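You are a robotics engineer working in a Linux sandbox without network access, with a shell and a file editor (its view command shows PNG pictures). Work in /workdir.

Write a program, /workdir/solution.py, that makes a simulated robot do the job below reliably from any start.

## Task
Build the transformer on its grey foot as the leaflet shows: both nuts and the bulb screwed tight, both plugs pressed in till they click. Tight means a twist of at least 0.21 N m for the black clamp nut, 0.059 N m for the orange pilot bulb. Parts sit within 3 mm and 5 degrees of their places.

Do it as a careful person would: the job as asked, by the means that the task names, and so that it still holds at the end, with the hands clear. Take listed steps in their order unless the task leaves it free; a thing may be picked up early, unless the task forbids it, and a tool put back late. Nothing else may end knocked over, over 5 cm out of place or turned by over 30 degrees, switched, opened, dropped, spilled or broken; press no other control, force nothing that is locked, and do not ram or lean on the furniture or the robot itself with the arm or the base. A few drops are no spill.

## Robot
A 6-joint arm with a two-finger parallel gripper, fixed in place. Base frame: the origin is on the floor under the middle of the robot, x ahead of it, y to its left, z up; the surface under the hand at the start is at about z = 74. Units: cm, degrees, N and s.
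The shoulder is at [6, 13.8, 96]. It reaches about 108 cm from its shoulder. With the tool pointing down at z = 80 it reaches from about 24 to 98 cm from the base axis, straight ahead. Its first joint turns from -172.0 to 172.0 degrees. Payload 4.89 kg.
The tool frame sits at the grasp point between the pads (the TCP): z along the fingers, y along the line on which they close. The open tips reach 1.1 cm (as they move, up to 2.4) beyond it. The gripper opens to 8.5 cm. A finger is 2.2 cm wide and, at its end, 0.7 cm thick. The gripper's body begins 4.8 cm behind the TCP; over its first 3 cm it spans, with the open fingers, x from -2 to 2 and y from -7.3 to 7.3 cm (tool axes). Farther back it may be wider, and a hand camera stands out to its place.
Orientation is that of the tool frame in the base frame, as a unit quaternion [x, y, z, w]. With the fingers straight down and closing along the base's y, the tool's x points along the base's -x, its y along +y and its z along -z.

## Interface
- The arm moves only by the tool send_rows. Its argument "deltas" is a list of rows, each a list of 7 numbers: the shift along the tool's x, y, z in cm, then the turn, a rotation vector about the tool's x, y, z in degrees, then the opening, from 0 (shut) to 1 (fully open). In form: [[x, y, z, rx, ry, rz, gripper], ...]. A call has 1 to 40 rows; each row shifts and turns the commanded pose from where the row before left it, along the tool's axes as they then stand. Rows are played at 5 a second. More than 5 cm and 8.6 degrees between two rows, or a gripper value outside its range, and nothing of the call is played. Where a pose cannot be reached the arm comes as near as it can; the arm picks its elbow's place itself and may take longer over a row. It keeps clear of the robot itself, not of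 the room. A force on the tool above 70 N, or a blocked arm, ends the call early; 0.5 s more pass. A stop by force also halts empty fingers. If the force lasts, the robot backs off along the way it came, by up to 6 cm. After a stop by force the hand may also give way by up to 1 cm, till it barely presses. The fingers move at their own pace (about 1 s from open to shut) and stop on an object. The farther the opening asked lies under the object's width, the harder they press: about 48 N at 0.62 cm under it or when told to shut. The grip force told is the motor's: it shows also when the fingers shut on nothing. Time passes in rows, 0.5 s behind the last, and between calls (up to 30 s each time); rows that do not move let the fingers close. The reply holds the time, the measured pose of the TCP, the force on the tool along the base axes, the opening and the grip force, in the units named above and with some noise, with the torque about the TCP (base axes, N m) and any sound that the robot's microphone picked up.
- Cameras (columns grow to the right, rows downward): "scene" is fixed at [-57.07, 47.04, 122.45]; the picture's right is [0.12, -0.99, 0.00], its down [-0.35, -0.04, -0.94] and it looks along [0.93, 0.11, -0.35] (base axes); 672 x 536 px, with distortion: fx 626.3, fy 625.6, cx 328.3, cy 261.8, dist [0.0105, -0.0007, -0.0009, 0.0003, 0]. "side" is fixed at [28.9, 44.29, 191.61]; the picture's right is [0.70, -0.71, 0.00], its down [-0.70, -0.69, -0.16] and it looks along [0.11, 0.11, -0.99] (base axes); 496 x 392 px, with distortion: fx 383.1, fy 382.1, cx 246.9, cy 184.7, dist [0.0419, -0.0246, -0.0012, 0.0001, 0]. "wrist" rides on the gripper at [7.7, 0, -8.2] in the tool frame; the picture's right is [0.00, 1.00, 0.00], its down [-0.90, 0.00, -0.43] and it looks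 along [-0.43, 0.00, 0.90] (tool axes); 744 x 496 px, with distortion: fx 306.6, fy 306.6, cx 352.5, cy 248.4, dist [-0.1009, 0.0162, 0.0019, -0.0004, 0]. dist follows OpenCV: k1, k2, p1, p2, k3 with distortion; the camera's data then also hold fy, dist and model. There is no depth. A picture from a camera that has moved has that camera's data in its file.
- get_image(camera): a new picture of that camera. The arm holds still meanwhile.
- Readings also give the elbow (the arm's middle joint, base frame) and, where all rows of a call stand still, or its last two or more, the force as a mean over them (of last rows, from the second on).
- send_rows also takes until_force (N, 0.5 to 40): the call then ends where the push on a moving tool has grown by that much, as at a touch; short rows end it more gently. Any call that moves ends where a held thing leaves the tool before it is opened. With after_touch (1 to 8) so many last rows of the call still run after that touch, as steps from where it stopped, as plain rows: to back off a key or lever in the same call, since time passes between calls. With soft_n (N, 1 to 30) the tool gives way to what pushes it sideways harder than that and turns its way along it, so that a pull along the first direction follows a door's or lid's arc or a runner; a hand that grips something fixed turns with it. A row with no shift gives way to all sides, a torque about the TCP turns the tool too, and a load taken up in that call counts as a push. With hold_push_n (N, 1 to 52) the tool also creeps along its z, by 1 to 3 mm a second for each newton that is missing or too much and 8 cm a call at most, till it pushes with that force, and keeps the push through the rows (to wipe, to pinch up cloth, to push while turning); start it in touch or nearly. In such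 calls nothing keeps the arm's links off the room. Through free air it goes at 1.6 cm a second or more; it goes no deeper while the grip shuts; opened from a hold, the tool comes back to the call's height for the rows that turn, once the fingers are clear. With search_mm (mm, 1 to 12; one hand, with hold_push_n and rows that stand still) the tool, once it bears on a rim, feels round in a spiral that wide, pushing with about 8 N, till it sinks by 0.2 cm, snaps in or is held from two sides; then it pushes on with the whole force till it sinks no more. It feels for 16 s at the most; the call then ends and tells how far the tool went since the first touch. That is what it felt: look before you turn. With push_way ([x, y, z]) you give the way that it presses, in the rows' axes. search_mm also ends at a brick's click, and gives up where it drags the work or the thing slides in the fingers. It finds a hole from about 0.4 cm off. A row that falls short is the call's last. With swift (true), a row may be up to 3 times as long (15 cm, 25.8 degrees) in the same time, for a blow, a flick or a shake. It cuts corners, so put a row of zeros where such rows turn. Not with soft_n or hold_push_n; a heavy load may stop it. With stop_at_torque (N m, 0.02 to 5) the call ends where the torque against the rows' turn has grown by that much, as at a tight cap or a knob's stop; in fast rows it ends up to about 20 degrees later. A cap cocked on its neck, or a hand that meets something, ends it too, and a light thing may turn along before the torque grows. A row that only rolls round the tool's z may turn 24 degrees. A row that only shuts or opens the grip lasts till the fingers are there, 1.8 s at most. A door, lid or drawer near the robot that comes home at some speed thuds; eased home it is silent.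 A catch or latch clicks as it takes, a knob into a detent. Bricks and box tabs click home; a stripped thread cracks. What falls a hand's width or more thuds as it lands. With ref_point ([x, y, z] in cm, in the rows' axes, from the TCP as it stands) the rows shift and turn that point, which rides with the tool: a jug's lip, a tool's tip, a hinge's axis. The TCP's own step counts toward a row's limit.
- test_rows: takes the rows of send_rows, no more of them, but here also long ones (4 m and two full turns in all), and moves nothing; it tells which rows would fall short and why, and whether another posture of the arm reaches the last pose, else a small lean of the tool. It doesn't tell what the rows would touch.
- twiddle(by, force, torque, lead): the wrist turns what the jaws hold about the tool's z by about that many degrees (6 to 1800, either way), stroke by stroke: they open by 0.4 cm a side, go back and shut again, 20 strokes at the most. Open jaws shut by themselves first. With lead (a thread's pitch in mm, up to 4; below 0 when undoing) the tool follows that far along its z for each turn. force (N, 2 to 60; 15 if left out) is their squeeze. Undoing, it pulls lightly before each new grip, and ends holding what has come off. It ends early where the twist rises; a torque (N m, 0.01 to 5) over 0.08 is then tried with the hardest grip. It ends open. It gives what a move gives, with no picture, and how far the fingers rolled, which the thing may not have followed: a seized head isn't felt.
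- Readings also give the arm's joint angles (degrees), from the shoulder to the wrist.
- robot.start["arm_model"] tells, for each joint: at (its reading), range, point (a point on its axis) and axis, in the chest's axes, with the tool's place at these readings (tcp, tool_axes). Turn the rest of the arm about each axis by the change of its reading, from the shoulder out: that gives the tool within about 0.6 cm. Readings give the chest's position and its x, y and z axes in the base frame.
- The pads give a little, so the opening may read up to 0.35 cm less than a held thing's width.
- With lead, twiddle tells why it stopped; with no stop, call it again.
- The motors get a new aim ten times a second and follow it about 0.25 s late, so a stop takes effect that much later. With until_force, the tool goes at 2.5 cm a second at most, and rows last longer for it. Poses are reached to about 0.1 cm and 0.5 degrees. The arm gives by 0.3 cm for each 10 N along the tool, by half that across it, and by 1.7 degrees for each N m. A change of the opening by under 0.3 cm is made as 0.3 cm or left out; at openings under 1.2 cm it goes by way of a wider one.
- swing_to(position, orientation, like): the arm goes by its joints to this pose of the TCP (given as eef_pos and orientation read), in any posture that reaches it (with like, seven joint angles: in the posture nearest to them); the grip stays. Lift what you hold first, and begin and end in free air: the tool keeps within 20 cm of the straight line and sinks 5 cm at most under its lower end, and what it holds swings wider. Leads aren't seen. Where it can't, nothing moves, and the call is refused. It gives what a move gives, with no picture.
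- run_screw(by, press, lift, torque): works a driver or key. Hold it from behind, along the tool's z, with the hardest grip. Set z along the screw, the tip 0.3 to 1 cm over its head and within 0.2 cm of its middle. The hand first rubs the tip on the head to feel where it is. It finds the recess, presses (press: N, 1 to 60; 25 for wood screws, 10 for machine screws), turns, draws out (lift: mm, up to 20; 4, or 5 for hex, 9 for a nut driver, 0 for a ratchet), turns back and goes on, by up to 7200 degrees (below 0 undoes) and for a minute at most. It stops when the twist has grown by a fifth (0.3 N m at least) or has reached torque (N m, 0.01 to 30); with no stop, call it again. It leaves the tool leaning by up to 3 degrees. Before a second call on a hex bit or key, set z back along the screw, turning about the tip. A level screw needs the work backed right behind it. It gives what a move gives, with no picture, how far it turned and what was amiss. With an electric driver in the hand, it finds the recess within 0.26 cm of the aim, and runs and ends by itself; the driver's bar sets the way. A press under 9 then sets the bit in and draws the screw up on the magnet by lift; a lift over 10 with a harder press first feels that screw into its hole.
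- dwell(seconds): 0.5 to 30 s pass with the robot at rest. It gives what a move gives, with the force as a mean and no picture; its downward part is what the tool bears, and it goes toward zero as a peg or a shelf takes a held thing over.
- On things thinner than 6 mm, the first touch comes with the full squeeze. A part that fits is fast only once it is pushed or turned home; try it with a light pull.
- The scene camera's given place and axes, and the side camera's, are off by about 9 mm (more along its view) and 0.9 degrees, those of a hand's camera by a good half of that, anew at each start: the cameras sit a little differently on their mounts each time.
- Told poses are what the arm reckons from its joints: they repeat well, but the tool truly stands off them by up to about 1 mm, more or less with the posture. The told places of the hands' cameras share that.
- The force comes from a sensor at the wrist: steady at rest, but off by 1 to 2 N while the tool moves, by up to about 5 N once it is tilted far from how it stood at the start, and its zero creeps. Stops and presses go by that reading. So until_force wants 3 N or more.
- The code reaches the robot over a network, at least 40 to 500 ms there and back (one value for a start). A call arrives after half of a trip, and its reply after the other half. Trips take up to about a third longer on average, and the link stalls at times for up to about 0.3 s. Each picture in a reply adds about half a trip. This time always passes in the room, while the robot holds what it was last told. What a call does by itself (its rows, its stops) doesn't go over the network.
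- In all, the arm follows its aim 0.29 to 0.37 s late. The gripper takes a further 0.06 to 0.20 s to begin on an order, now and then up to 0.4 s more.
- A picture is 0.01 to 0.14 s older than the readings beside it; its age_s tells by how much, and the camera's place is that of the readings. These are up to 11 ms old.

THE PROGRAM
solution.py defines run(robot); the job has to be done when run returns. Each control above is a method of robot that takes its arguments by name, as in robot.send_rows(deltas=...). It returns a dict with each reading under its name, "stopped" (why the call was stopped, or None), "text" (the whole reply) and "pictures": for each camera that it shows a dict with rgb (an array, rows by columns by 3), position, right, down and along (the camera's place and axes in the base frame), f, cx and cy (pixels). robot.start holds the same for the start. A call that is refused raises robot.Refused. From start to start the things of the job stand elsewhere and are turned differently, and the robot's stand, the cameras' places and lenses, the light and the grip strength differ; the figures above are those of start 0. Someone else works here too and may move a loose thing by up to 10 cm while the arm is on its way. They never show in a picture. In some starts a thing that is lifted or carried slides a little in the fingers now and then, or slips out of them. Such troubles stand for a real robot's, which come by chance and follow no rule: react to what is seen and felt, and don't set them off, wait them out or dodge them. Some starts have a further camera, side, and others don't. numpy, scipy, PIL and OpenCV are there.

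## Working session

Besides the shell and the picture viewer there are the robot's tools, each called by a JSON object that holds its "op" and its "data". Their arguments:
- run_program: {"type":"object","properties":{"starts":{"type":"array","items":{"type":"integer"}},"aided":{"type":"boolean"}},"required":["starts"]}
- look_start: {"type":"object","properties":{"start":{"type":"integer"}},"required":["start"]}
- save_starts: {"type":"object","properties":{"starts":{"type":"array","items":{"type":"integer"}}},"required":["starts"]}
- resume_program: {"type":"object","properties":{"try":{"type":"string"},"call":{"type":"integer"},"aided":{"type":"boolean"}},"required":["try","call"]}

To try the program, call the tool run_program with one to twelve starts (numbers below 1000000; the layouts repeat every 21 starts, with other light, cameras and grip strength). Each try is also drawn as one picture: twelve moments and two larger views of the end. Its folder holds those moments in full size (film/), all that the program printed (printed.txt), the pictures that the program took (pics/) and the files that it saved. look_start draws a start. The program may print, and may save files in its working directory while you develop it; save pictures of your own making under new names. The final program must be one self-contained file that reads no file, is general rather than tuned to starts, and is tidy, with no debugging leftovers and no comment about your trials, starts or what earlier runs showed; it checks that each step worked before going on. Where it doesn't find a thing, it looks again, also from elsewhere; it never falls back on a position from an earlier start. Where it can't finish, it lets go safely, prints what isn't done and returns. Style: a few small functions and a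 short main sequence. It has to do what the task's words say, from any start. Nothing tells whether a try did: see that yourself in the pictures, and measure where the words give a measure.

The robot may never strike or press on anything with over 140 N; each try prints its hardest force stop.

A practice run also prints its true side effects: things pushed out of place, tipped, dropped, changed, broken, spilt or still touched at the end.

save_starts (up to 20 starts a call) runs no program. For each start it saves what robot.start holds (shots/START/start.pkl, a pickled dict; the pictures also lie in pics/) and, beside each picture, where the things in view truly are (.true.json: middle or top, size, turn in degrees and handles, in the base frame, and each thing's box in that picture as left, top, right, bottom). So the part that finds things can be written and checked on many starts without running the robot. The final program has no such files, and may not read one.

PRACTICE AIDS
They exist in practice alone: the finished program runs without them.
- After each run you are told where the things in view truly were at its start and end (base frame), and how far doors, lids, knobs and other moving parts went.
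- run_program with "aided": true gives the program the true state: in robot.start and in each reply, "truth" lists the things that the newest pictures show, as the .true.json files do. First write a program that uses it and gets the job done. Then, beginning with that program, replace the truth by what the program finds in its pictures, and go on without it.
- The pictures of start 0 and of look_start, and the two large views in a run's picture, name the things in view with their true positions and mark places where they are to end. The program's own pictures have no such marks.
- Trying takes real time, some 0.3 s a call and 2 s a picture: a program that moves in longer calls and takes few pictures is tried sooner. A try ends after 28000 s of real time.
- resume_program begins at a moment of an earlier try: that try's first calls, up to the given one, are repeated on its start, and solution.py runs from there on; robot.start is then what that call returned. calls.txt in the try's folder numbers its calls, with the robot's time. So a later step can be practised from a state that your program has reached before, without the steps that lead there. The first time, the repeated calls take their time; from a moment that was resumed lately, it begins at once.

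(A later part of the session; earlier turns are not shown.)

```bash
cd /workdir && cat src/h_cell.py src/i_job.py
```

```text
from g_find import *

# ---------------------------------------------------------------- moving and looking

CLEAREST = ["blue coil", "red coil", "plug", "bulb", "saddle", "nut", "bar", "holder", "core", "yoke"]


def raised(thing):
    """Whether a thing is held up by a seat or a stand."""
    return thing.pose is not None and (apply(thing.pose, thing.shape.corners)[:, 2].min() > BENCH + 1.6
                                       or bool(thing.stands) and slant(thing.pose[:3, 2]) < 15)


class Cell:
    """The robot and what it knows of the things around it."""

    def __init__(self, robot):
        self.arm = Arm(robot)
        self.foot, self.parts = make_kit()
        self.leaflet, *self.boards = make_furniture()
        self.fix = np.eye(4)        # how the hand's camera is off its told place
        self.held = None
        self.gripped = self.in_hand = None      # its pose in the tool's axes: when it was gripped, and as last seen

    def things(self, *skip):
        return [t for t in (self.foot, *self.parts, *self.boards) if t.pose is not None and t not in (self.held, *skip)]

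    def obstacles(self, *skip):
        room = [] if self.leaflet.pose is None else [(ROOM, self.leaflet.pose)]
        return room + [(t.shape, t.pose) for t in self.things(*skip)]

    def points(self, opening=None):
        """The points that ride with the tool."""
        hand = hand_points(round(opening or self.arm.width, 1))
        return np.vstack([hand, load_points(self.held, inv(self.in_hand))]) if self.held else hand

    def way_to(self, goal, opening=None):
        tallest = max([2 * p.shape.half[2] for p in self.parts if not p.built and p is not self.held], default=0)
        return route(self.arm.pose, goal, self.points(opening), self.obstacles(), BENCH + 1.5 + tallest)

    def travel(self, goal):
        way = self.way_to(goal)
        if way is None:
            raise Trouble("no free way")
        self.arm.go(*way, rest=2)

    def look(self):
        picture = self.arm.picture()
        return View(picture, self.arm.pose, self.arm.width, self.fix)

    def look_at(self, point, distance, earlier=(), target=None):
        """Takes a picture of a point, from another side than the earlier views."""
        for reach in (distance, distance + 7, distance + 16):
            tools = viewpoints(point, reach, self.arm.pose, earlier)
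            for tool in tools[room_for(tools, self.points(), self.obstacles()) > 1.5][:25]:
                way = not hidden(point + UP, tool, self.obstacles(target)) and self.way_to(tool)
                if way:
                    self.arm.go(*way, rest=2)
                    return self.look()
        raise Trouble("no place to look from")

    def clues(self, views, *skip):
        """What the views show besides the known things."""
        known = [(ROOM, self.leaflet.pose), *((t.shape, t.pose) for t in self.things(*skip, *self.boards))]
        ground = plane(self.leaflet.pose, range(-50, 60, 2), range(-54, 6, 2)).reshape(-1, 3)
        return [Clues(view, ground, known) for view in views], known

    def spot_furniture(self, views, ahead):
        """Places the boards, the leaflet behind them and the foot between them."""
        ground = np.array([apply(ahead, r * heading(b)) for r in range(45, 76, 2) for b in range(-45, 46, 2)])
        known = []

        def spot(thing, grid, least, **options):
            merit, T = find(thing, [Clues(view, ground, known) for view in views], grid, known, **options)
            if merit < least:
                raise Trouble(f"the {thing.name} is not to be seen")
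            known.append((thing.shape, T))
            return pose((*T[:2, 3], BENCH)) @ turn(z=bearing(T[:3, 0]))

        planks = [spot(board, plane(ahead, range(25, 110), range(-70, 70)), 0.25) for board in self.boards]
        left, right = sorted(planks, key=lambda T: -(inv(ahead) @ T)[1, 3])
        yaw = bearing(right[:3, 3] - left[:3, 3])
        between = pose((left[:3, 3] + right[:3, 3]) / 2) @ turn(z=yaw)
        for board, T in zip(self.boards, (left, right)):
            board.pose = T @ turn(z=180 * (T[:3, 0] @ between[:3, 0] < 0))
        self.leaflet.pose = spot(self.leaflet, plane(between, range(-10, 11), range(15, 36)), 0.06, yaws=(yaw - 15, yaw + 15))
        self.foot.pose = spot(self.foot, plane(between, range(-25, 26), range(-25, 20)), 0.2)

    def find_furniture(self):
        """Finds the leaflet, the foot and the boards; the foot also shows how the camera sits on the hand."""
        ahead = pose((*SHOULDER[:2], BENCH)) @ turn(z=work_bearing(self.arm.robot.start["pictures"]["scene"]))
        views = []
        for sides in ((28, 0, -28), (-45, -14, 14, 45)):
            for side in sides:
                self.travel(ahead @ turn(z=side) @ shift(52, 0, 30) @ turn(y=160))
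                views.append(self.look())
            try:
                self.spot_furniture(views, ahead)
                break
            except Trouble:
                if len(views) > 3:
                    raise
        close = []
        for distances in ((30, 30, 30, 22, 22), (36, 26, 26)):
            for distance in distances:
                close.append(self.look_at(self.foot.pose[:3, 3] + 4 * UP, distance, close[-3:], self.foot))
            self.foot.pose, share, fix = calibrate(self.foot, self.clues(close, self.foot)[0])
            self.fix = self.fix @ fix
            for view in views:
                view.pose = view.pose @ fix
            if share > 0.55:
                break
        else:
            raise Trouble("the views of the foot do not agree")
        views += close
        for thing in (self.leaflet, *self.boards):
            thing.pose = fit(thing.shape, thing.pose, views, (2, 2, 0.03, 0.1, 0.1, 3), self.obstacles(thing)[1:], (12, 8, 5, 3, 2))[0]
        return views

    def survey(self, views=()):
        """Looks over the whole bench for the loose parts."""
        views, wanted = list(views), [p for p in self.parts if not p.built and not raised(p)]
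        for x, y in ((-15, -45), (-45, -45), (-42, -15), (-15, -15), (15, -15), (42, -15), (45, -45), (15, -45)):
            try:
                views.append(self.look_at(apply(self.leaflet.pose, (x, y, 9)), 27, target=self.foot))
            except Trouble as trouble:
                print(f"No view of one place: {trouble}.")
        grid = plane(self.leaflet.pose, np.arange(-62, 63, 0.7), np.arange(-58, 10, 0.7))
        for thing in wanted:
            thing.pose = None
        for thing in sorted(wanted, key=lambda t: CLEAREST.index(t.name)):
            clues, known = self.clues(views)
            merit, T = find(thing, clues, grid, known)
            thing.pose = T if merit > 0.25 else None

    def close_ups(self, thing, farther=0):
        views = []
        for _ in range(2):
            views.append(self.look_at(apply(thing.pose, thing.shape.middle), 17 + thing.shape.radius + farther, views, thing))
        return views

    def refit(self, thing, views, spread=(0.3, 0.3, 0.3, 5, 5, 5)):
        """Corrects a thing's pose a little; gives the share of its edges that show there."""
        thing.pose, share, _ = fit(thing.shape, thing.pose, views, spread, self.obstacles(thing)[1:], (4, 3, 2, 1.5))
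        return share

    def locate(self, thing):
        """Finds a loose part anew from two sides, close up; gives the views."""
        for attempt in range(5):
            if thing.pose is None or attempt == 3:
                self.survey()
            if thing.pose is None:
                continue
            spot, views = apply(thing.pose, thing.shape.middle), self.close_ups(thing, 9 * (attempt == 1))
            if raised(thing) and self.refit(thing, views) > 0.6:
                return views
            clues, known = self.clues(views, thing)
            merit, T = find(thing, clues, plane(pose((*spot[:2], BENCH)), *[np.arange(-16, 16, 0.5)] * 2), known, 2)
            print("locate", thing.name, round(merit, 2), T is not None and apply(T, thing.shape.middle) - spot)
            if merit > 0.3:
                thing.pose = T
                if np.linalg.norm(apply(T, thing.shape.middle) - spot) < 3:
                    return views
            elif attempt == 0:
                thing.pose = moved(thing.pose, UP * (BENCH + 1.5 - spot[2]))
        raise Trouble(f"the {thing.name} is not to be found")

    def follow(self, base):
        """Checks whether the foot or the board with the stands has been moved, with all that it carries."""
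        before, views = base.pose, []
        for _ in range(3):
            views.append(self.look_at(apply(before, base.shape.middle), 30, views, base))
        riders = [p for p in self.parts if raised(p) and (np.abs((inv(before) @ p.pose)[:2, 3]) < base.shape.half[:2]).all()]
        blockers = [(t.shape, t.pose) for t in self.things(base)]
        if fit(base.shape, before, views, np.full(6, 0.02), blockers, (2, 1.5))[1] < 0.45:
            clues, known = self.clues(views, base, *riders)
            grid = plane(pose((*before[:2, 3], BENCH)), *[range(-14, 15)] * 2)
            merit, T = find(base, clues, grid, known, yaws=bearing(before[:3, 0]) + np.array([-50, 50]))
            print("follow", base.name, round(merit, 2), T is not None and np.array(gap(before, T)))
            if merit > 0.15:
                T = fit(base.shape, pose((*T[:2, 3], before[2, 3])) @ turn(z=bearing(T[:3, 0])), views, (1, 1, 0.02, 0.02, 0.02, 3), known)[0]
                for thing in (base, *riders):
                    thing.pose = T @ inv(before) @ thing.pose
from h_cell import *

# ---------------------------------------------------------------- the steps of the job

STILL = [[0] * 6]


@dataclass
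class Plan:
    grasp: Grasp
    start: np.ndarray
    goal: np.ndarray
    base: Thing             # what the thing is set into; None for the bare bench
    way: list               # to the start


def choose(cell, thing, target):
    """The best plan that the arm can carry out: straight into the target, or else to where the thing can be gripped anew."""
    obstacles, board = cell.obstacles(thing), cell.boards[1]
    seats = [target.pose @ thing.seat] if target is thing.base else []
    stands = [board.pose @ T for T in thing.stands if not raised(thing)]
    spot = free_spot(obstacles, cell.leaflet.pose, thing.pose[:3, 3])
    for base, choices in ((target, plans(thing, [thing.pose], seats, thing.lean, obstacles)),
                          (board, plans(thing, [thing.pose], stands, MOST_LEAN, obstacles)),
                          (None, detour(thing, spot, seats + stands, obstacles))):
        for grasp, start, goal in itertools.islice(choices, 10):
            way = cell.way_to(start @ grasp.pose @ shift(z=-APPROACH), grasp.opening)
            if way:
                return Plan(grasp, start, goal, base, way)
    raise Trouble(f"there is no way to take the {thing.name}")


def approach(cell, thing, views, plan):
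    """Brings the open hand before a thing; tells whether the thing still shows there."""
    cell.arm.set_fingers(plan.grasp.opening)
    cell.arm.go(*plan.way, rest=2)
    thing.pose, view = plan.start, cell.look()
    share = cell.refit(thing, [*views, view]), cell.refit(thing, [view], np.full(6, 1e-3))
    g = plan.grasp; print("take", thing.name, "shift", np.array(gap(plan.start, thing.pose)), np.array(share), "lean", slant(-(plan.start @ g.pose)[:3, 2]).round(), "grasp", g.pose[:3, 3], g.pose[:3, 1], g.pose[:3, 2], round(g.opening, 1), plan.base and plan.base.name)
    return share[1] > 0.45 * share[0]


def take(cell, thing, grasp):
    """Grips the thing before the hand and lifts it."""
    arm, tool = cell.arm, settled(thing) @ grasp.pose
    tool = tool @ turn(y=turn_between(tool, arm.pose)[1])
    arm.go(tool @ shift(z=-3), rest=2)
    arm.move(tool, until_force=8, rest=2)
    if gap(arm.pose, tool)[0] > 0.3:
        raise Trouble(f"the hand does not get at the {thing.name}")
    off = inv(settled(thing) @ grasp.pose) @ arm.pose
    arm.set_fingers(max(grasp.width - thing.squeeze, 0))
    if not arm.grips() or abs(arm.width - grasp.width + 0.1) > 0.35:
        raise Trouble(f"the fingers missed the {thing.name}")
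    cell.held = thing
    cell.gripped = cell.in_hand = inv(grasp.pose @ shift(off[0, 3], 0, off[2, 3]) @ turn(y=turn_between(np.eye(4), off)[1]))
    lift(cell)


def lift(cell):
    arm, thing = cell.arm, cell.held
    arm.go(moved(arm.pose, UP * (2.5 + thing.entry * raised(thing))), pace=0.3)


def best_fit(shape, guesses, view, spread, blockers, axes=np.eye(3), reaches=(6, 4, 3, 2, 1.5)):
    return max((fit(shape, T, [view], spread, blockers, reaches, axes)[:2] for T in guesses), key=lambda found: found[1])


def sight_held(cell, view):
    """Measures how the held thing sits in the fingers. What one view hardly tells stays as gripped, unless it has slid."""
    thing, tool, blockers = cell.held, view.tool, cell.obstacles()[1:]
    T, share = best_fit(thing.shape, [tool @ cell.gripped], view, (0.02, 0.02, 0.02, 0.2, 0.3, 0.2), blockers, tool[:3, :3])
    if share < 0.65:
        middle = shift(*apply(cell.gripped, thing.shape.middle))
        guesses = [tool @ middle @ shift(x, 0, z) @ turn(y=angle) @ inv(middle) @ cell.gripped
                   for x in (-0.5, 0, 0.5) for z in (-0.4, 0, 0.5, 1) for angle in (-20, -8, 0, 8, 20)]
        slid = best_fit(thing.shape, guesses, view, (0.1, 0.02, 0.1, 0.2, 1.5, 0.2), blockers, tool[:3, :3])
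        print("   slid?", round(share, 2), round(slid[1], 2))
        if slid[1] > share + 0.15:
            T, share = slid
            cell.gripped = inv(tool) @ T
    print("   held", (inv(tool) @ T)[:3, 3] - cell.in_hand[:3, 3], turn_between(np.eye(4), inv(tool) @ T @ inv(cell.in_hand)), round(share, 2))
    if share < 0.35 or not cell.arm.grips():
        raise Trouble(f"the {thing.name} has slipped in the fingers")
    cell.in_hand = inv(tool) @ T


def sight_base(cell, base, view):
    """Measures where the thing under the held one stands. The foot is known better than one view tells; a board slides easily."""
    blockers = cell.obstacles(base)[1:] + [(cell.held.shape, view.tool @ cell.in_hand)]
    B, share = best_fit(base.shape, [base.pose], view, (0.02, 0.02, 0.01, 0.05, 0.05, 0.5), blockers)
    if base in cell.boards and share < 0.6:
        guesses = [base.pose @ shift(x, y) for x in (-1, 0, 1) for y in (-1, 0, 1)]
        B, share = max((B, share), best_fit(base.shape, guesses, view, (1, 1, 0.01, 0.05, 0.05, 2), blockers, reaches=(14, 9, 6, 4, 3, 2, 1.5)),
                       key=lambda found: found[1])
    print("      base", B[:3, 3] - base.pose[:3, 3], turn_between(base.pose, B), round(share, 2))
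    if base is not cell.foot:
        base.pose = B


def push_down(arm, rows, force=12, **options):
    arm.play(rows, hold_push_n=force, push_way=(-arm.pose[2, :3]).tolist(), **options)


def insert(cell, thing, plan):
    """Sets the held thing into its seat or stand, feeling for the opening where it meets a rim."""
    arm, base = cell.arm, plan.base
    on_base, rise = inv(base.pose) @ plan.goal, thing.rise * (base is thing.base)

    def tool(height):
        return moved(base.pose @ on_base, height * UP) @ inv(cell.in_hand)

    def height():
        return (arm.pose @ cell.in_hand)[2, 3] - (base.pose @ on_base)[2, 3] - rise

    cell.travel(tool(thing.entry + 2))
    for attempt in range(3):
        for above in (0.8, 0.4):
            view = cell.look()
            sight_held(cell, view)
            sight_base(cell, base, view)
            if room_for(np.array([tool(rise), tool(thing.entry)]), hand_points(plan.grasp.width), cell.obstacles()).min() < -0.55:
                raise Trouble(f"the {thing.name} sits awry in the fingers")
            arm.go(tool(thing.entry + above), pace=0.3, rest=2)
        if arm.move(tool(rise - 0.7), pace=0.05, until_force=7, rest=0) or not arm.grips():
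            raise Trouble(f"the {thing.name} does not meet the {base.name}")
        print("down to", height().round(2))
        if height() > 0.25 and thing.entry > 1:
            push_down(arm, STILL * 3, search_mm=3)
            print("searched to", height().round(2))
        if 0.25 < height() < thing.entry - rise - 0.2:
            tip = apply(inv(arm.pose), apply(base.pose @ on_base, (0, 0, 0)) + UP * (height() + rise + thing.shape.corners[:, 2].min()))
            push_down(arm, [[0, 0, 0, 0, way, 0] for way in [1] * 4 + [-1] * 8 + [1] * 4], ref_point=tip.tolist())
            print("rocked to", height().round(2))
        if height() < 0.35:
            return
        arm.go(moved(arm.pose, UP * (thing.entry + 2 + attempt - rise - height())), pace=0.2, rest=2)
    raise Trouble(f"the {thing.name} does not go in")


def put_down(cell, goal):
    """Lowers the held thing onto the bench."""
    tool = goal @ inv(cell.in_hand)
    cell.travel(moved(tool, 2.5 * UP))
    cell.arm.move(moved(tool, -UP), pace=0.08, until_force=5, rest=0)


def let_go(cell, opening):
    arm = cell.arm
    if cell.held:
        cell.held.pose, cell.held = arm.pose @ cell.in_hand, None
    arm.set_fingers(opening)
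    arm.move(arm.pose @ shift(z=-APPROACH), pace=0.4, rest=2)


def place(cell, thing, target):
    """Brings a loose part into its seat or stand, gripping it anew on the way where it has to."""
    doubted = np.eye(4)
    for _ in range(6):
        views = cell.locate(thing)
        plan = choose(cell, thing, target)
        if not approach(cell, thing, views, plan) and gap(doubted, plan.start)[0] > 0.5:
            doubted = plan.start
            continue
        take(cell, thing, plan.grasp)
        if plan.base:
            insert(cell, thing, plan)
        else:
            put_down(cell, plan.goal)
        let_go(cell, plan.grasp.opening)
        if plan.base is target:
            return
    raise Trouble(f"the {thing.name} can't be gripped so that it goes in")


def stand_over(cell, thing, tips, opening):
    """Brings the upright hand over a thing's axis; gives the tool's pose with the finger tips at that height on it."""
    arm, top = cell.arm, apply(thing.pose, (0, 0, tips)) + UP * (1.1 + 0.94 * finger_drop(opening))
    tools = np.array([pose(top) @ turn(z=bearing(thing.pose[:3, 0]) + roll) @ turn(y=180) for roll in range(0, 360, 90)])
    tools = tools[np.argsort(np.abs(joints_for(tools)[:, 5]) / 180 - room_for(tools, hand_points(opening), cell.obstacles(thing)).clip(-9, 0.5) * 4)]
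    arm.set_fingers(opening)
    cell.travel(tools[0] @ shift(z=-4))
    cell.look()
    arm.go(tools[0] @ shift(z=-2), rest=2)
    return tools[0]


def press(cell, plug):
    """Presses a plug home with the shut finger tips."""
    arm, tool = cell.arm, stand_over(cell, plug, plug.shape.corners[:, 2].max(), 0)
    arm.move(tool @ shift(z=0.5), pace=0.1, until_force=5, rest=0)
    arm.play(STILL * 15, hold_push_n=50)
    arm.go(arm.pose @ shift(z=-APPROACH), pace=0.4, rest=2)


def tighten(arm, thing, width):
    """Turns on in small steps until the wrist measures well over the twist asked for; gives the twist."""
    arm.set_fingers(arm.width)
    zero, twist = arm.reading["torque"][2], 0
    arm.set_fingers(max(width - 1.5 * thing.squeeze, 0))
    for _ in range(12):
        if twist > 1.35 * thing.torque + 0.015 or not arm.play([[0, 0, 0, 0, 0, 1.5], *STILL]):
            break
        twist = arm.reading["torque"][2] - zero
    print("   twist", round(twist, 3), _)
    return twist


def screw(cell, thing):
    """Turns a nut or the bulb down until it is tight."""
    arm, (middle, _, width) = cell.arm, thing.grips[0]
    arm.go(stand_over(cell, thing, middle[2] - 0.45, width + 1.2), until_force=8, rest=2)
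    for _ in range(6):
        if arm.call("twiddle", by=1080, force=20, torque=1.35 * thing.torque, lead=1.2)["stopped"]:
            break
    twist = tighten(arm, thing, width)
    let_go(cell, width + 1.2)
    if twist < 1.2 * thing.torque:
        raise Trouble(f"the {thing.name} did not come tight")


def sits(cell, thing, rise):
    """Whether two views show the thing in its seat, at most so much above it."""
    seat = thing.base.pose @ thing.seat
    if thing.pose is None or np.linalg.norm(apply(thing.pose, thing.shape.middle) - apply(seat, thing.shape.middle)) > 2:
        return False
    views = [cell.look()]
    views.append(cell.look_at(apply(seat, thing.shape.middle), 17 + thing.shape.radius, views, thing))
    share = cell.refit(thing, views, (0.2, 0.2, 0.2, 2, 2, 3))
    thing.pose = min((thing.pose @ twin for twin in thing.twins), key=lambda T: gap(T, seat)[1])
    off = apply(thing.pose, thing.shape.middle) - apply(seat, thing.shape.middle)
    print("sits", thing.name, off @ seat[:3, :3], turn_between(seat, thing.pose), round(share, 2))
    angle = slant(thing.pose[:3, 2]) / 2 if thing.torque else gap(thing.pose, seat)[1]
    return share > 0.4 and np.hypot(*off[:2]) < 0.22 + rise / 4 and off[2] < rise + 0.22 and angle < 4 + 4 * rise


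def mount(cell, thing):
    """One step of the leaflet."""
    if not sits(cell, thing, thing.rise):
        place(cell, thing, thing.base)
        if not sits(cell, thing, thing.rise):
            raise Trouble(f"the {thing.name} does not sit in its place")
    if thing.rise:
        (screw if thing.torque else press)(cell, thing)
        thing.pose = moved(thing.pose, UP * ((thing.base.pose @ thing.seat)[2, 3] - thing.pose[2, 3]))
        if not sits(cell, thing, 0):
            raise Trouble(f"the {thing.name} is not home")
    thing.built = True


def set_aside(cell):
    """Lays the held thing on a bare place, however it sits in the fingers."""
    arm, thing, obstacles = cell.arm, cell.held, cell.obstacles()
    arm.move(moved(arm.pose, UP * (thing.entry + 2)), pace=0.2, until_force=25)
    grasp, spot = Grasp(inv(cell.in_hand), round(arm.width, 1), 0, 0), free_spot(obstacles, cell.leaflet.pose, arm.pose[:3, 3])
    places = np.array([resting(thing, up, spot, yaw) @ twin for up in thing.rests for yaw in range(0, 360, 30) for twin in thing.twins])
    for _, i in holds(grasp, places, MOST_LEAN):
        if room_for(places[[i]] @ grasp.pose, hand_points(grasp.width), obstacles)[0] > 0:
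            return put_down(cell, places[i])
    tool = pose(spot + 12 * UP) @ turn(z=bearing(spot - SHOULDER)) @ turn(y=180)
    put_down(cell, moved(tool, UP * (BENCH - lowest(tool[None], cell.points())[0])) @ cell.in_hand)


def recover(cell):
    """Empties the hand and draws it back after a step has failed."""
    arm, thing = cell.arm, cell.held
    if thing and arm.grips():
        set_aside(cell)
    elif thing:
        cell.held, thing.pose = None, resting(thing, thing.rests[0], np.r_[arm.pose[:2, 3], BENCH], 0)
    let_go(cell, min(max(arm.width + 1.2, 3), OPEN))


def park(cell, bulb):
    """Stands the bulb in its stand, where it can't roll away."""
    if not raised(bulb):
        place(cell, bulb, cell.boards[1])
    cell.locate(bulb)
    if not raised(bulb):
        raise Trouble("the bulb is not in its stand")


def persist(cell, step, thing, tries=6):
    """Tries a step until it has worked; after a failure it looks at what may have changed."""
    thing.failures = 0
    while True:
        try:
            if thing.failures:
                cell.follow(cell.foot)
                if thing.stands:
                    cell.follow(cell.boards[1])
            if thing.failures in (2, 4):
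                cell.survey()
            return step(cell, thing)
        except Trouble as trouble:
            print(f"! Trouble: {trouble}.")
            recover(cell)
            thing.failures += 1
            if thing.failures == tries:
                raise


def run(robot):
    cell = Cell(robot)
    try:
        cell.survey(cell.find_furniture())
        with suppress(Trouble):
            persist(cell, park, cell.parts[-1], tries=3)
        for thing in cell.parts:
            persist(cell, mount, thing)
        print("The transformer is built.")
    except (Trouble, robot.Refused) as trouble:
        print(f"Stopped because {trouble}. Not mounted: {', '.join(p.name for p in cell.parts if not p.built)}.")
```

```bash
cd /workdir && cat src/g_find.py; cat dev/devrun.py dev/cfg.py dev/sum.py dev/sim.py dev/mkworlds.py dev/why2.py; cat dev/lg.sh; cat dev/look.py
```

```text
from f_world import *

# ---------------------------------------------------------------- finding things in pictures

# Brightness, warmth and purple tint, all as logarithms against the bench: (middle, spread).
COLOURS = {"bench": ((-0.05, 0, 0), (0.27, 0.045, 0.016)), "wood": ((-0.1, 0.57, -0.04), (0.3, 0.09, 0.022)),
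           "wall": ((0.3, 0.08, 0.025), (0.25, 0.04, 0.015)), "paper": ((0.4, 0.11, -0.003), (0.3, 0.06, 0.02)),
           "grey": ((-0.6, -0.09, -0.02), (0.35, 0.05, 0.022)), "iron": ((-0.3, 0.02, 0.022), (0.4, 0.08, 0.015)),
           "black": ((-1.2, 0.04, 0.01), (0.35, 0.1, 0.035)), "white": ((0.35, 0.09, 0.003), (0.3, 0.05, 0.016)),
           "steel": ((0.1, 0.06, 0.016), (0.3, 0.06, 0.015)), "brass": ((-0.15, 1.0, -0.23), (0.4, 0.25, 0.08)),
           "blue": ((-0.55, -0.85, 0.1), (0.4, 0.22, 0.06)), "red": ((-0.85, 1.05, 0.45), (0.35, 0.2, 0.09)),
           "copper": ((-0.75, 1.2, 0.03), (0.35, 0.25, 0.06)), "yellow": ((0, 1.45, -0.47), (0.4, 0.25, 0.11)),
           "orange": ((-0.1, 1.3, -0.08), (0.3, 0.25, 0.09))}
SIDES = np.array([heading(137.508 * i) * np.sqrt(1 - z * z) + z * UP for i, z in enumerate(np.linspace(-0.99, 0.99, 110))])


def plane(T, xs, ys):
    """A grid of points in the ground plane of a pose."""
    return apply(T, np.stack(np.meshgrid(xs, ys, 0, indexing="ij"), -1)[:, :, 0])


def density(tones, colour):
    middle, spread = np.float32(COLOURS[colour])
    return (1 + (((tones - middle) / spread) ** 2).sum(-1) / 6) ** -4 / spread.prod()


class Clues:
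    """The colours and edges in a view, less what the hand and the known things cover."""

    def __init__(self, view, ground, known):
        self.view, self.open = view, view.valid.copy()
        for body, T in (view.hand, *known):
            for hull in body.hulls:
                view.paint(self.open, apply(T, hull.points[hull.vertices]))
        self.open = cv2.erode(self.open, np.ones((5, 5)))
        at = view.pixels(ground)[None]
        logs = np.log(sample(view.rgb, at)[sample(self.open, at, cv2.INTER_NEAREST) > 0] + 8.0).reshape(-1, 3)
        self.mix = np.float32([[0, 1, 0.5], [1, 0, -1], [0, -1, 0.5]])
        tones = np.vstack([logs @ self.mix, [(4.8, -0.07, -0.01)] * 5])
        self.bench = np.float32([np.median(tones[:, 0]), *np.median(tones[np.abs(tones[:, 1] + 0.07) < 0.2, 1:], axis=0)])

    def maps(self, colours, box):
        """Within a box of the picture: the edges as doubled angles, and the likeness (-1 to 1) to each colour."""
        view, shown = self.view, np.float32(self.open[box][..., None])
        tones = np.log(cv2.GaussianBlur(view.rgb[box] + np.float32(8), (0, 0), 0.9)) @ self.mix - self.bench
        usual = ("bench", "wood", "wall") if "paper" in colours else ("bench", "wood")
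        ground = sum(density(tones, c) for c in usual if c not in colours) + 0.6
        likeness = np.stack([2 / (1 + ground / density(tones, c)) - 1 for c in colours], -1)
        dx, dy = view.dx[box], view.dy[box]
        edges = np.stack([(dx * dx - dy * dy).sum(2), (2 * dx * dy).sum(2)], -1)
        return edges / (np.linalg.norm(edges, axis=2, keepdims=True) + 0.05) * shown, likeness * shown


@lru_cache(None)
def aspects(shape, count=48):
    """For each side of a shape: even samples of the edges and of the skin that show, and how much there is of each."""
    def even(chosen, weights):
        return chosen[np.searchsorted(np.cumsum(weights), (np.arange(count) + 0.5) / count * weights.sum())], weights.sum()

    rows = []
    for side in SIDES:
        eye = shape.middle + side * (25 + shape.radius)
        edge, skin = shape.outline(eye), shape.face(eye)
        skin = skin if len(skin) else np.arange(1)
        rows.append((*even(edge, np.linalg.norm(np.cross(shape.along[edge], side), axis=1)),
                     *even(skin, np.maximum(shape.normal[skin] @ side, 0.01))))
    edge, length, skin, area = map(np.array, zip(*rows))
    return edge, length / length.mean(), skin, area / area.mean()


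class Judge:
    """Rates many poses of a shape at once, all near one spot."""

    def __init__(self, shape, clues, spot, reach):
        self.shape, self.pivot, self.patches = shape, shape.skin.mean(0), []
        colours, self.channel = np.unique(shape.colour, return_inverse=True)
        around = spot + (shape.radius + reach) * SIDES
        shown = {c: sample(c.open, c.view.pixels(spot + shape.radius * 0.6 * SIDES)[None]).mean() for c in clues}
        clues = sorted((c for c in clues if shown[c] > 0.3), key=lambda c: np.linalg.norm(c.view.eye - spot) / shown[c])[:5]
        self.witnesses = sum(shown[c] for c in clues) + 0.2
        for clue in clues:
            at = np.clip(clue.view.pixels(around), 0, clue.open.shape[::-1]).astype(int)
            corner, end = at.min(0), at.max(0)
            self.patches.append((clue.view, corner, clue.maps(list(colours), np.s_[corner[1]:end[1], corner[0]:end[0]]),
                                 clue.view.f / np.linalg.norm(clue.view.eye - spot)))

    def focus(self, blur):
        """Blurs the maps by so many cm."""
        self.blurred = []
        for view, corner, maps, scale in self.patches:
            width = max(blur * scale, 0.8)
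            step = max(width / 1.5, 1)
            small = (cv2.resize(m, None, fx=1 / step, fy=1 / step, interpolation=cv2.INTER_AREA) for m in maps)
            edges, likeness = (cv2.GaussianBlur(m, (0, 0), width / step) for m in small)
            self.blurred.append((view, corner, step, edges * np.float32(np.hypot(1, width / 1.5) ** 0.8), likeness))

    def rate(self, places, axes):
        """The pivot stands at the places, turned to the axes."""
        shape, (edge, length, skin, area), total = self.shape, aspects(self.shape), 0
        for view, corner, step, edges, likeness in self.blurred:
            side = (np.einsum("nij,ni->nj", axes, view.eye - places) @ SIDES.T).argmax(1)
            turned, offset = np.float32(axes.transpose(0, 2, 1) @ view.pose[:3, :3]), np.float32((places - view.eye) @ view.pose[:3, :3])

            def seen(points):
                points = np.float32(points - self.pivot) @ turned + offset[:, None]
                flat = points[..., :2] / np.maximum(points[..., 2:], 1)
                return flat, (flat * view.f + np.float32(view.centre - corner + 0.5)) / step - 0.5

            flat, at = seen(shape.edge[edge[side]])
            along = np.float32(shape.along)[edge[side]] @ turned
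            u, v = (along[..., i] - flat[..., i] * along[..., 2] for i in (0, 1))
            found = sample(edges, at)
            total += length[side] * ((found[..., 0] * (v * v - u * u) - found[..., 1] * 2 * u * v) / (u * u + v * v + 1e-6)).mean(1)
            found = sample(likeness, seen(shape.skin[skin[side]])[1]).reshape(*at.shape[:2], -1)
            total += 0.7 * area[side] * np.take_along_axis(found, self.channel[skin[side]][..., None], 2).mean((1, 2))
        return total / self.witnesses


def improve(judge, places, axes, blurs, loose, brood=24):
    """Lets each pose climb by random steps while the maps come into focus; gives them with their ratings, best first."""
    count, sway = len(places), (1, 1, 0.7 * loose, 0.8 * loose, 0.8 * loose, 1)
    for blur in blurs:
        judge.focus(blur)
        for _ in range(4):
            steps = CHANCE.normal(size=(count, brood, 6)) * sway * blur * np.linspace(0, 1.2, brood)[:, None]
            steps = (steps * (CHANCE.random(steps.shape) < 0.6)).reshape(-1, 6)
            turns = Rotation.from_rotvec(steps[:, 3:] * 2 / judge.shape.radius).as_matrix()
            places, axes = places.repeat(brood, 0) + steps[:, :3], turns @ axes.repeat(brood, 0)
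            low = places[:, 2] + (axes[:, 2] @ (judge.shape.corners[::2] - judge.pivot).T).min(1) - BENCH
            ratings = judge.rate(places, axes) - 0.1 * np.maximum(-low - 0.1, low - 1.9).clip(0) + 0.1 * axes[:, 2, 2].clip(-1, 0)
            best = ratings.reshape(count, brood).argmax(1) + brood * np.arange(count)
            places, axes, ratings = places[best], axes[best], ratings[best]
    order = np.argsort(-ratings)
    return places[order], axes[order], ratings[order]


def search(thing, clues, spot, yaws, thorough, count=2500):
    """The rating and the pose of the best match for a thing near a spot, turned within a range of yaws."""
    shape, loose = thing.shape, bool(thing.grips)
    reach, coarse = 0.5 + 0.4 * shape.radius, 0.12 + 0.09 * shape.radius
    judge = Judge(shape, clues, spot, 2 * reach)
    if not judge.patches:
        return -1, None
    lying = np.array([resting(thing, up, np.zeros(3), 0) for up in thing.rests[:1] * 2 + thing.rests])
    lying = lying[CHANCE.integers(len(lying), size=count)]
    tilts = CHANCE.normal(size=(count, 3)) * (20, 20, 0) * CHANCE.random((count, 1)) * loose
    axes = (Rotation.from_rotvec(tilts, True) * Rotation.from_rotvec(CHANCE.uniform(*yaws, (count, 1)) * UP, True)).as_matrix() @ lying[:, :3, :3]
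    places = spot + CHANCE.normal(size=(count, 3)) * reach / 2
    places[:, 2] = BENCH + 0.9 * CHANCE.random(count) * loose - (axes[:, 2] @ (shape.corners - judge.pivot).T).min(1)
    judge.focus(coarse)
    best = np.argsort(-judge.rate(places, axes))[:30]
    if thing.pose is not None and np.linalg.norm(apply(thing.pose, judge.pivot) - spot) < 2 * reach:
        places[best[-1]], axes[best[-1]] = apply(thing.pose, judge.pivot), thing.pose[:3, :3]
    blurs = np.geomspace(coarse, 0.06 + 0.02 * shape.radius, 4)
    places, axes, ratings = improve(judge, places[best], axes[best], blurs, loose)
    if thorough:
        others = Rotation.create_group("O" if loose else "C4" if np.ptp(yaws) > 180 else "C1").as_matrix()
        places, axes, ratings = improve(judge, np.vstack([places[:6], [places[0]] * len(others)]),
                                        np.vstack([axes[:6], axes[0] @ others]), blurs[[1, 1, 2, 3, 3]], loose)
    return ratings[0], pose(places[0], axes[0]) @ pose(-judge.pivot)


def likely_spots(thing, clues, grid, count):
    """The places on a grid where most of the views show a thing's colours."""
    shape = thing.shape
    colour = max(set(shape.colour), key=lambda c: np.sum(shape.colour == c) * (c != "copper"))
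    places = grid + UP * (0.45 + apply(resting(thing, thing.rests[0], np.zeros(3), 0), shape.skin)[:, 2].mean())
    votes, voters = 0, 0.7
    for clue in clues:
        at, shown = clue.view.pixels(places), clue.open[::2, ::2]
        likeness = clue.maps([colour], np.s_[::2, ::2])[1][..., 0]
        votes, voters = votes + sample(likeness + shown, at / 2), voters + sample(shown, at / 2)
    size = shape.radius / np.linalg.norm(grid[0, 0] - grid[0, 1])
    votes = ndimage.gaussian_filter(votes / voters, size / 4)
    peaks = (votes == ndimage.maximum_filter(votes, int(size) + 2)) & (votes > 0.3 * votes.max())
    return places[peaks][np.argsort(-votes[peaks])[:count]]


def find(thing, clues, grid, blockers, count=4, yaws=(0, 360)):
    """Looks for a thing over a grid of places. Gives how sure it is (about 1 at best) and the pose."""
    spread = (0.5, 0.5, 0.5, 10, 10, 10) if thing.grips else (2, 2, 0.2, 0.3, 0.3, 5)

    def trial(spot, thorough):
        rating, T = search(thing, clues, spot, yaws, thorough)
        if rating <= 0:
            return 0, None, spot
        T, share, _ = fit(thing.shape, T, [clue.view for clue in clues], spread, blockers, (3, 2, 2, 1.5)[not thorough:])
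        return min(rating, 1.5) * share, T, spot

    trials = sorted((trial(spot, False) for spot in likely_spots(thing, clues, grid, count)), key=lambda t: -t[0])
    trials += [trial(spot, True) for merit, _, spot in trials[:2] if merit > 0.6 * trials[0][0]]
    return max(trials, key=lambda t: t[0], default=(0, None))[:2]


def calibrate(foot, clues):
    """Tells from views of the foot how the camera is off its told place. Gives the foot's pose, the edge share and that."""
    shape, views, seen = foot.shape, [clue.view for clue in clues], []
    for clue in clues:
        T = search(foot, [clue], apply(foot.pose, shape.middle), bearing(foot.pose[:3, 0]) + np.array([-10, 10]), True)[1]
        T, share, _ = fit(shape, foot.pose if T is None else T, [clue.view], (1, 1, 1, 2, 2, 3), (), (7, 5, 3, 2))
        seen.append((share ** 2, clue.view.pixels(apply(T, shape.corners[::8]))))

    def misses(x):
        corners = apply(foot.pose @ shift(*x[6:8]) @ turn(z=x[8]), shape.corners[::8])
        return np.ravel([weight * (view.pixels(apply(view.pose @ inv(view.pose @ nudge(x[:6])), corners)) - at)
                         for view, (weight, at) in zip(views, seen)])

    x = least_squares(lambda x: np.r_[misses(x), x], np.zeros(9), loss="soft_l1").x
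    for view in views:
        view.pose = view.pose @ nudge(x[:6])
    T, share, fix = fit(shape, foot.pose @ shift(*x[6:8]) @ turn(z=x[8]), views, (1, 1, 0.08, 0.05, 0.05, 3), (), (4, 3, 2, 1.5, 1.5),
                        slack=(0.5, 0.5, 0.8, 1, 1, 1))
    return T, share, nudge(x[:6]) @ fix


def work_bearing(picture):
    """In which direction from the shoulder the scene camera shows the wooden boards."""
    view = View(picture, np.eye(4), OPEN)
    bearings = np.arange(-100, 140, 2)
    at = view.pixels(np.array([[r * heading(b) + (*SHOULDER[:2], BENCH) for b in bearings] for r in range(36, 100, 2)]))
    red, green, blue = (sample(view.rgb, at) + 1.0).transpose(2, 0, 1)
    wood = (red > 1.35 * blue) & (green > 1.15 * blue) & (sample(view.valid, at) > 0)
    if not wood.any():
        raise Trouble("the boards are not to be seen")
    return np.percentile(bearings[wood.nonzero()[1]], [3, 97]).mean()
import sys,traceback; sys.path.insert(0,'/workdir/dev')
from logged import *
from i_job import *
def state(cell): return dict(fix=cell.fix,poses=[(t.pose,t.built) for t in (cell.foot,*cell.parts,cell.leaflet,*cell.boards)],in_hand=cell.in_hand,held=cell.held and cell.parts.index(cell.held),opening=cell.arm.opening,mounts=cell.arm.mounts[:20],error=cell.arm.error)
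def restore(cell,S):
    cell.fix=S['fix']; cell.gripped=cell.in_hand=S.get('in_hand'); cell.held=None if S.get('held') is None else cell.parts[S['held']]; cell.arm.opening=S.get('opening',8.5)
    cell.arm.mounts=list(S.get('mounts',[MOUNT]*20)); cell.arm.error=S.get('error',np.eye(4))
    for t,(p,b) in zip((cell.foot,*cell.parts,cell.leaflet,*cell.boards),S['poses']): t.pose,t.built=p,b
def run(robot):
    import cfg
    robot=Logged(robot); cell=Cell(robot); states={}; t0=time.time()
    def mark(name): robot.tag=name; states[robot.n]=state(cell); print('==',name,robot.n,'t=%.0f'%(time.time()-t0))
    try:
        if robot.start['clock']>1:
            restore(cell,load(cfg.RESUME[0])['states'][cfg.RESUME[1]]); robot.n=cfg.RESUME[1]
        else: cell.survey(cell.find_furniture()); print('found',*(f'{p.name} {apply(p.pose,p.shape.middle).round(1) if p.pose is not None else None};' for p in (cell.foot,*cell.parts,cell.leaflet,*cell.boards)))
        cfg.job(cell,mark)
        mark('end')
    except Exception as e: traceback.print_exc(file=sys.stdout); print('!',repr(e))
    robot.save(states=states)
from i_job import *
import i_job
RESUME=None
QUICK=True   # nuts are set on but not screwed
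def job(cell,mark):
    if not cell.parts[0].built:
        mark('park')
        with suppress(Trouble): persist(cell,park,cell.parts[-1],tries=2)
    for p in cell.parts:
        if p.built: continue
        mark(p.name)
        if QUICK and p.name=='nut': persist(cell,set_nut,p,tries=3)
        else: persist(cell,mount,p,tries=3)
def set_nut(cell,p):
    if not sits(cell,p,p.rise):
        place(cell,p,p.base)
        if not sits(cell,p,p.rise): raise Trouble('nut does not sit')
    p.built=True
# sum.py PREFIX: one compact line per step of each run
import sys,glob,re
for d in sorted(glob.glob(f'/workdir/runs/{sys.argv[1]}*')):
    out=d.split('/')[-1]+':'; t=''
    for l in open(d+'/log.txt'):
        l=l.rstrip(); w=l.split()
        if l.startswith('=='): out+=f" | {l[3:7].strip()}@{w[-2]}"; t=w[-1]
        elif l.startswith('take'): out+=' '+{'None':'B','board':'S'}.get(w[-1],'')+'L'+re.search(r'lean (\d+)',l)[1]
        elif l.startswith('down to'): out+=f' d{float(w[-1]):.1f}' if abs(float(w[-1]))>.22 else ''
        elif l.startswith('searched'): out+=f' s{float(w[-1]):.1f}'
        elif l.startswith('rocked'): out+=f' r{float(w[-1]):.1f}'
        elif l.startswith('   slid'): out+=' slid' if float(w[2])>float(w[1])+.15 else f' low{w[1]}'
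        elif l.startswith('   twist'): out+=f' T{w[1]}'
        elif l.startswith('locate'):
            v=[float(x) for x in re.findall(r'-?\d+\.\d*',l)]
            if len(v)<4 or v[0]<.45 or max(map(abs,v[1:]))>1: out+=f' ({l[7:]})'
        elif l.startswith(('follow','!','No view')): out+=f'\n      [{l[:100]}]'
        elif 'heard' in l and "'snap'" not in l: out+=' HEARD'+l.split("'heard':")[1][:20]
    print(out,t)
# sim.py LAYOUT.. : the whole job with a kinematic stub, to test planning
from data import *
import i_job
from i_job import *
from types import SimpleNamespace as NS
class SimArm:
    def __init__(s): s.pose=pose((54.3,13.5,100.6))@turn(y=180); s.width=8.5
    def go(s,*poses,**k):
        for T in poses:
            q=joints_for(T)
            if not allowed(q) or q[2]<5: raise Trouble('out of reach %s'%q.round())
        s.pose=poses[-1]
    def move(s,*poses,**k):
        try: s.go(*poses); return True
        except Trouble: print('(short)',end=''); return False
    def set_fingers(s,w): s.width=w
def world(L):
    cell=Cell(Fake); cell.arm=SimArm(); cell.look=lambda:NS(eye=(cell.arm.pose@MOUNT)[:3,3])
    for t,p in zip((cell.foot,*cell.parts,cell.leaflet,*cell.boards),pickle.load(open('/workdir/dev/worlds.pkl','rb'))[L]): t.pose=p
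    return cell
def simplace(cell,th,target):
    arm=cell.arm
    for _ in range(4):
        cell.close_ups(th); t=time.time(); p=choose(cell,th,target); g=p.grasp; t=time.time()-t
        print(f" {'' if p.base is th.base else 'S' if p.base else 'B'}{slant(-(p.start@g.pose)[:3,2]):.0f}/{slant(-(p.goal@g.pose)[:3,2]):.0f}"+(f"c{g.cost:.1f}" if g.cost>.6 else '')+(f"({t:.0f}s)" if t>4 else ''),end='')
        arm.width=g.opening; arm.go(*p.way); arm.go(p.start@g.pose); arm.width=g.width; th.pose=p.start; cell.held=th; cell.in_hand=inv(g.pose)
        lift(cell); tool=p.goal@g.pose; cell.travel(moved(tool,UP*(th.entry+2 if p.base else 2.5))); arm.go(tool); let_go(cell,g.opening)
        if p.base is target: return
    raise Trouble('loop')
def simjob(L,stop=None):
    cell=world(L); print('L%d'%L,end='')
    for th,target in [(cell.parts[-1],cell.boards[1])]+[(p,p.base) for p in cell.parts]:
        if stop is not None and cell.parts.index(th)==stop and target is th.base: return cell
        print(' |'+(th.name[:4] if target is th.base else 'park'),end='')
        try:
            simplace(cell,th,target)
            if target is th.base:
                th.pose=th.base.pose@th.seat; cell.close_ups(th)
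                if th.rise:
                    T=stand_over(cell,th,*((th.grips[0][0][2]-.45,th.grips[0][2]+1.2) if th.torque else (th.shape.corners[:,2].max(),0)))
                    r=min(room_for(np.array([T@turn(z=a)]),hand_points(round(cell.arm.width,1)),cell.obstacles(th))[0] for a in ([0] if not th.torque else [0]))
                    if r<0: print(' ROOM%.1f'%r,end='')
        except Trouble as e:
            print(' !!',e,end=''); cell.held=None; cell.arm.pose=pose((54.3,13.5,100.6))@turn(y=180)
        if target is th.base: th.pose=th.base.pose@th.seat; th.built=True
    print(flush=True)
if __name__=='__main__':
    for L in map(int,sys.argv[1:]): simjob(L)
# collects start poses (found by the program) per layout into worlds.pkl
from data import *
import glob,os
W=pickle.load(open('worlds.pkl','rb')) if os.path.exists('worlds.pkl') else {}
if not W:
  C=pickle.load(open('close.pkl','rb'))
  for run,o in C.items():
    D=load(run); cell=Cell(Fake); tr=truth_of(D,cell); P=[o['foot'],*o['parts']]
    for k,th in enumerate(cell.parts):
        if P[k+1] is None and th in tr: P[k+1]=rough(th,tr[th])
    P+=[rough(t,tr[t]) if t in tr else None for t in (cell.leaflet,*cell.boards)]
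    W[int(run.split('start')[1])%21]=P
for d in sorted(glob.glob('/workdir/runs/0[2-9]*/log.pkl')):
    L=int(d.split('start')[1].split('/')[0])%21
    if ('seen',d) in W: continue
    W['seen',d]=1; S=pickle.load(open(d,'rb')).get('states')
    if S and min(S)<60 and all(p is not None for p,_ in S[min(S)]['poses']): W[L]=[p for p,_ in S[min(S)]['poses']]
pickle.dump(W,open('worlds.pkl','wb')); print({k:[i for i,p in enumerate(v) if p is None] for k,v in W.items() if isinstance(k,int)})
from sim import *
import collections
def diag(L,k):
    cell=world(L)
    if k<10:
        for p in cell.parts[:k]: p.pose=p.base.pose@p.seat
    th=cell.parts[k]; obs=cell.obstacles(th); names=['room']+[t.name for t in cell.things(th)]
    m=apply(th.pose,th.shape.middle)
    print('L',L,th.name,m,'r %.1f'%np.linalg.norm(m[:2]-SHOULDER[:2]),'bearing %.0f'%bearing(m-SHOULDER),'z axis',th.pose[:3,2],'in leaflet',apply(inv(cell.leaflet.pose),m),'in board',apply(inv(cell.boards[1].pose),m))
    def culprit(tools,pts):
        q=joints_for(tools)
        if not allowed(q).all() or q[:,2].min()<BENT: return 'reach'
        r=[room_for(tools,pts,[o]).min() for o in obs]; b=room_for(tools,pts,[]).min()
        return 'ok' if min(r)>=0 else 'bench' if b<0 else names[np.argmin(r)]
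    A=np.array([th.pose@t for t in th.twins]); cnt=collections.defaultdict(collections.Counter); best=0
    for g in grasps(th):
        tools=A@g.pose; q=joints_for(tools); ok=(slant(-tools[:,:3,2])<75)&(lowest(tools,hand_points(g.width))>BENCH)&allowed(q)
        if ok.any(): best=max(best,q[ok,2].max())
        for c,i in holds(g,A,MOST_LEAN):
            tool=A[i]@g.pose; cnt[int(slant(-tool[:3,2])//15*15)][culprit(np.array([tool@shift(z=-k) for k in (0,2,5)]),hand_points(g.opening))]+=1
    print('   best q3 %.0f'%best,{a:dict(c) for a,c in sorted(cnt.items())})
if __name__=='__main__':
    for a in sys.argv[1:]: diag(*map(int,a.split(':')))
#!/bin/bash
# lg.sh run from [to]: the log without pictures and plain moves
f=$(ls -d /workdir/runs/$1*/log.txt | tail -1)
sed -n "/$2/,${3:+/}${3:-\$}${3:+/}p" $f | grep -v ' pic ' | grep -vE "^  #[0-9]+ [0-9]+s [0-9]+  p=[^{]*/[0-9]+  $" | sed 's/np.float64//g' | cut -c1-${W:-230}
# look.py RUN size halfwidth cx cy call... : crops of logged pictures by call number (halfwidth 0: whole picture)
from data import *
import glob,os
run=os.path.basename(sorted(glob.glob(f'/workdir/runs/{sys.argv[1]}*'))[-1])
D=load(run); size,h,cx,cy=map(int,sys.argv[2:6]); L=[l for l in D['log'] if l['cam']=='wrist']
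def one(n):
    l=min(L,key=lambda l:abs(l['n']-n)); im=picture(l)['rgb']
    return label(gam(crop(im,np.array([cx,cy]),h,size) if h else cv2.resize(im,(size,size*2//3),interpolation=cv2.INTER_AREA),.8),str(l['n']))
ims=[one(int(i)) for i in sys.argv[6:]]
sheet(ims,min(len(ims),1200//size))
```

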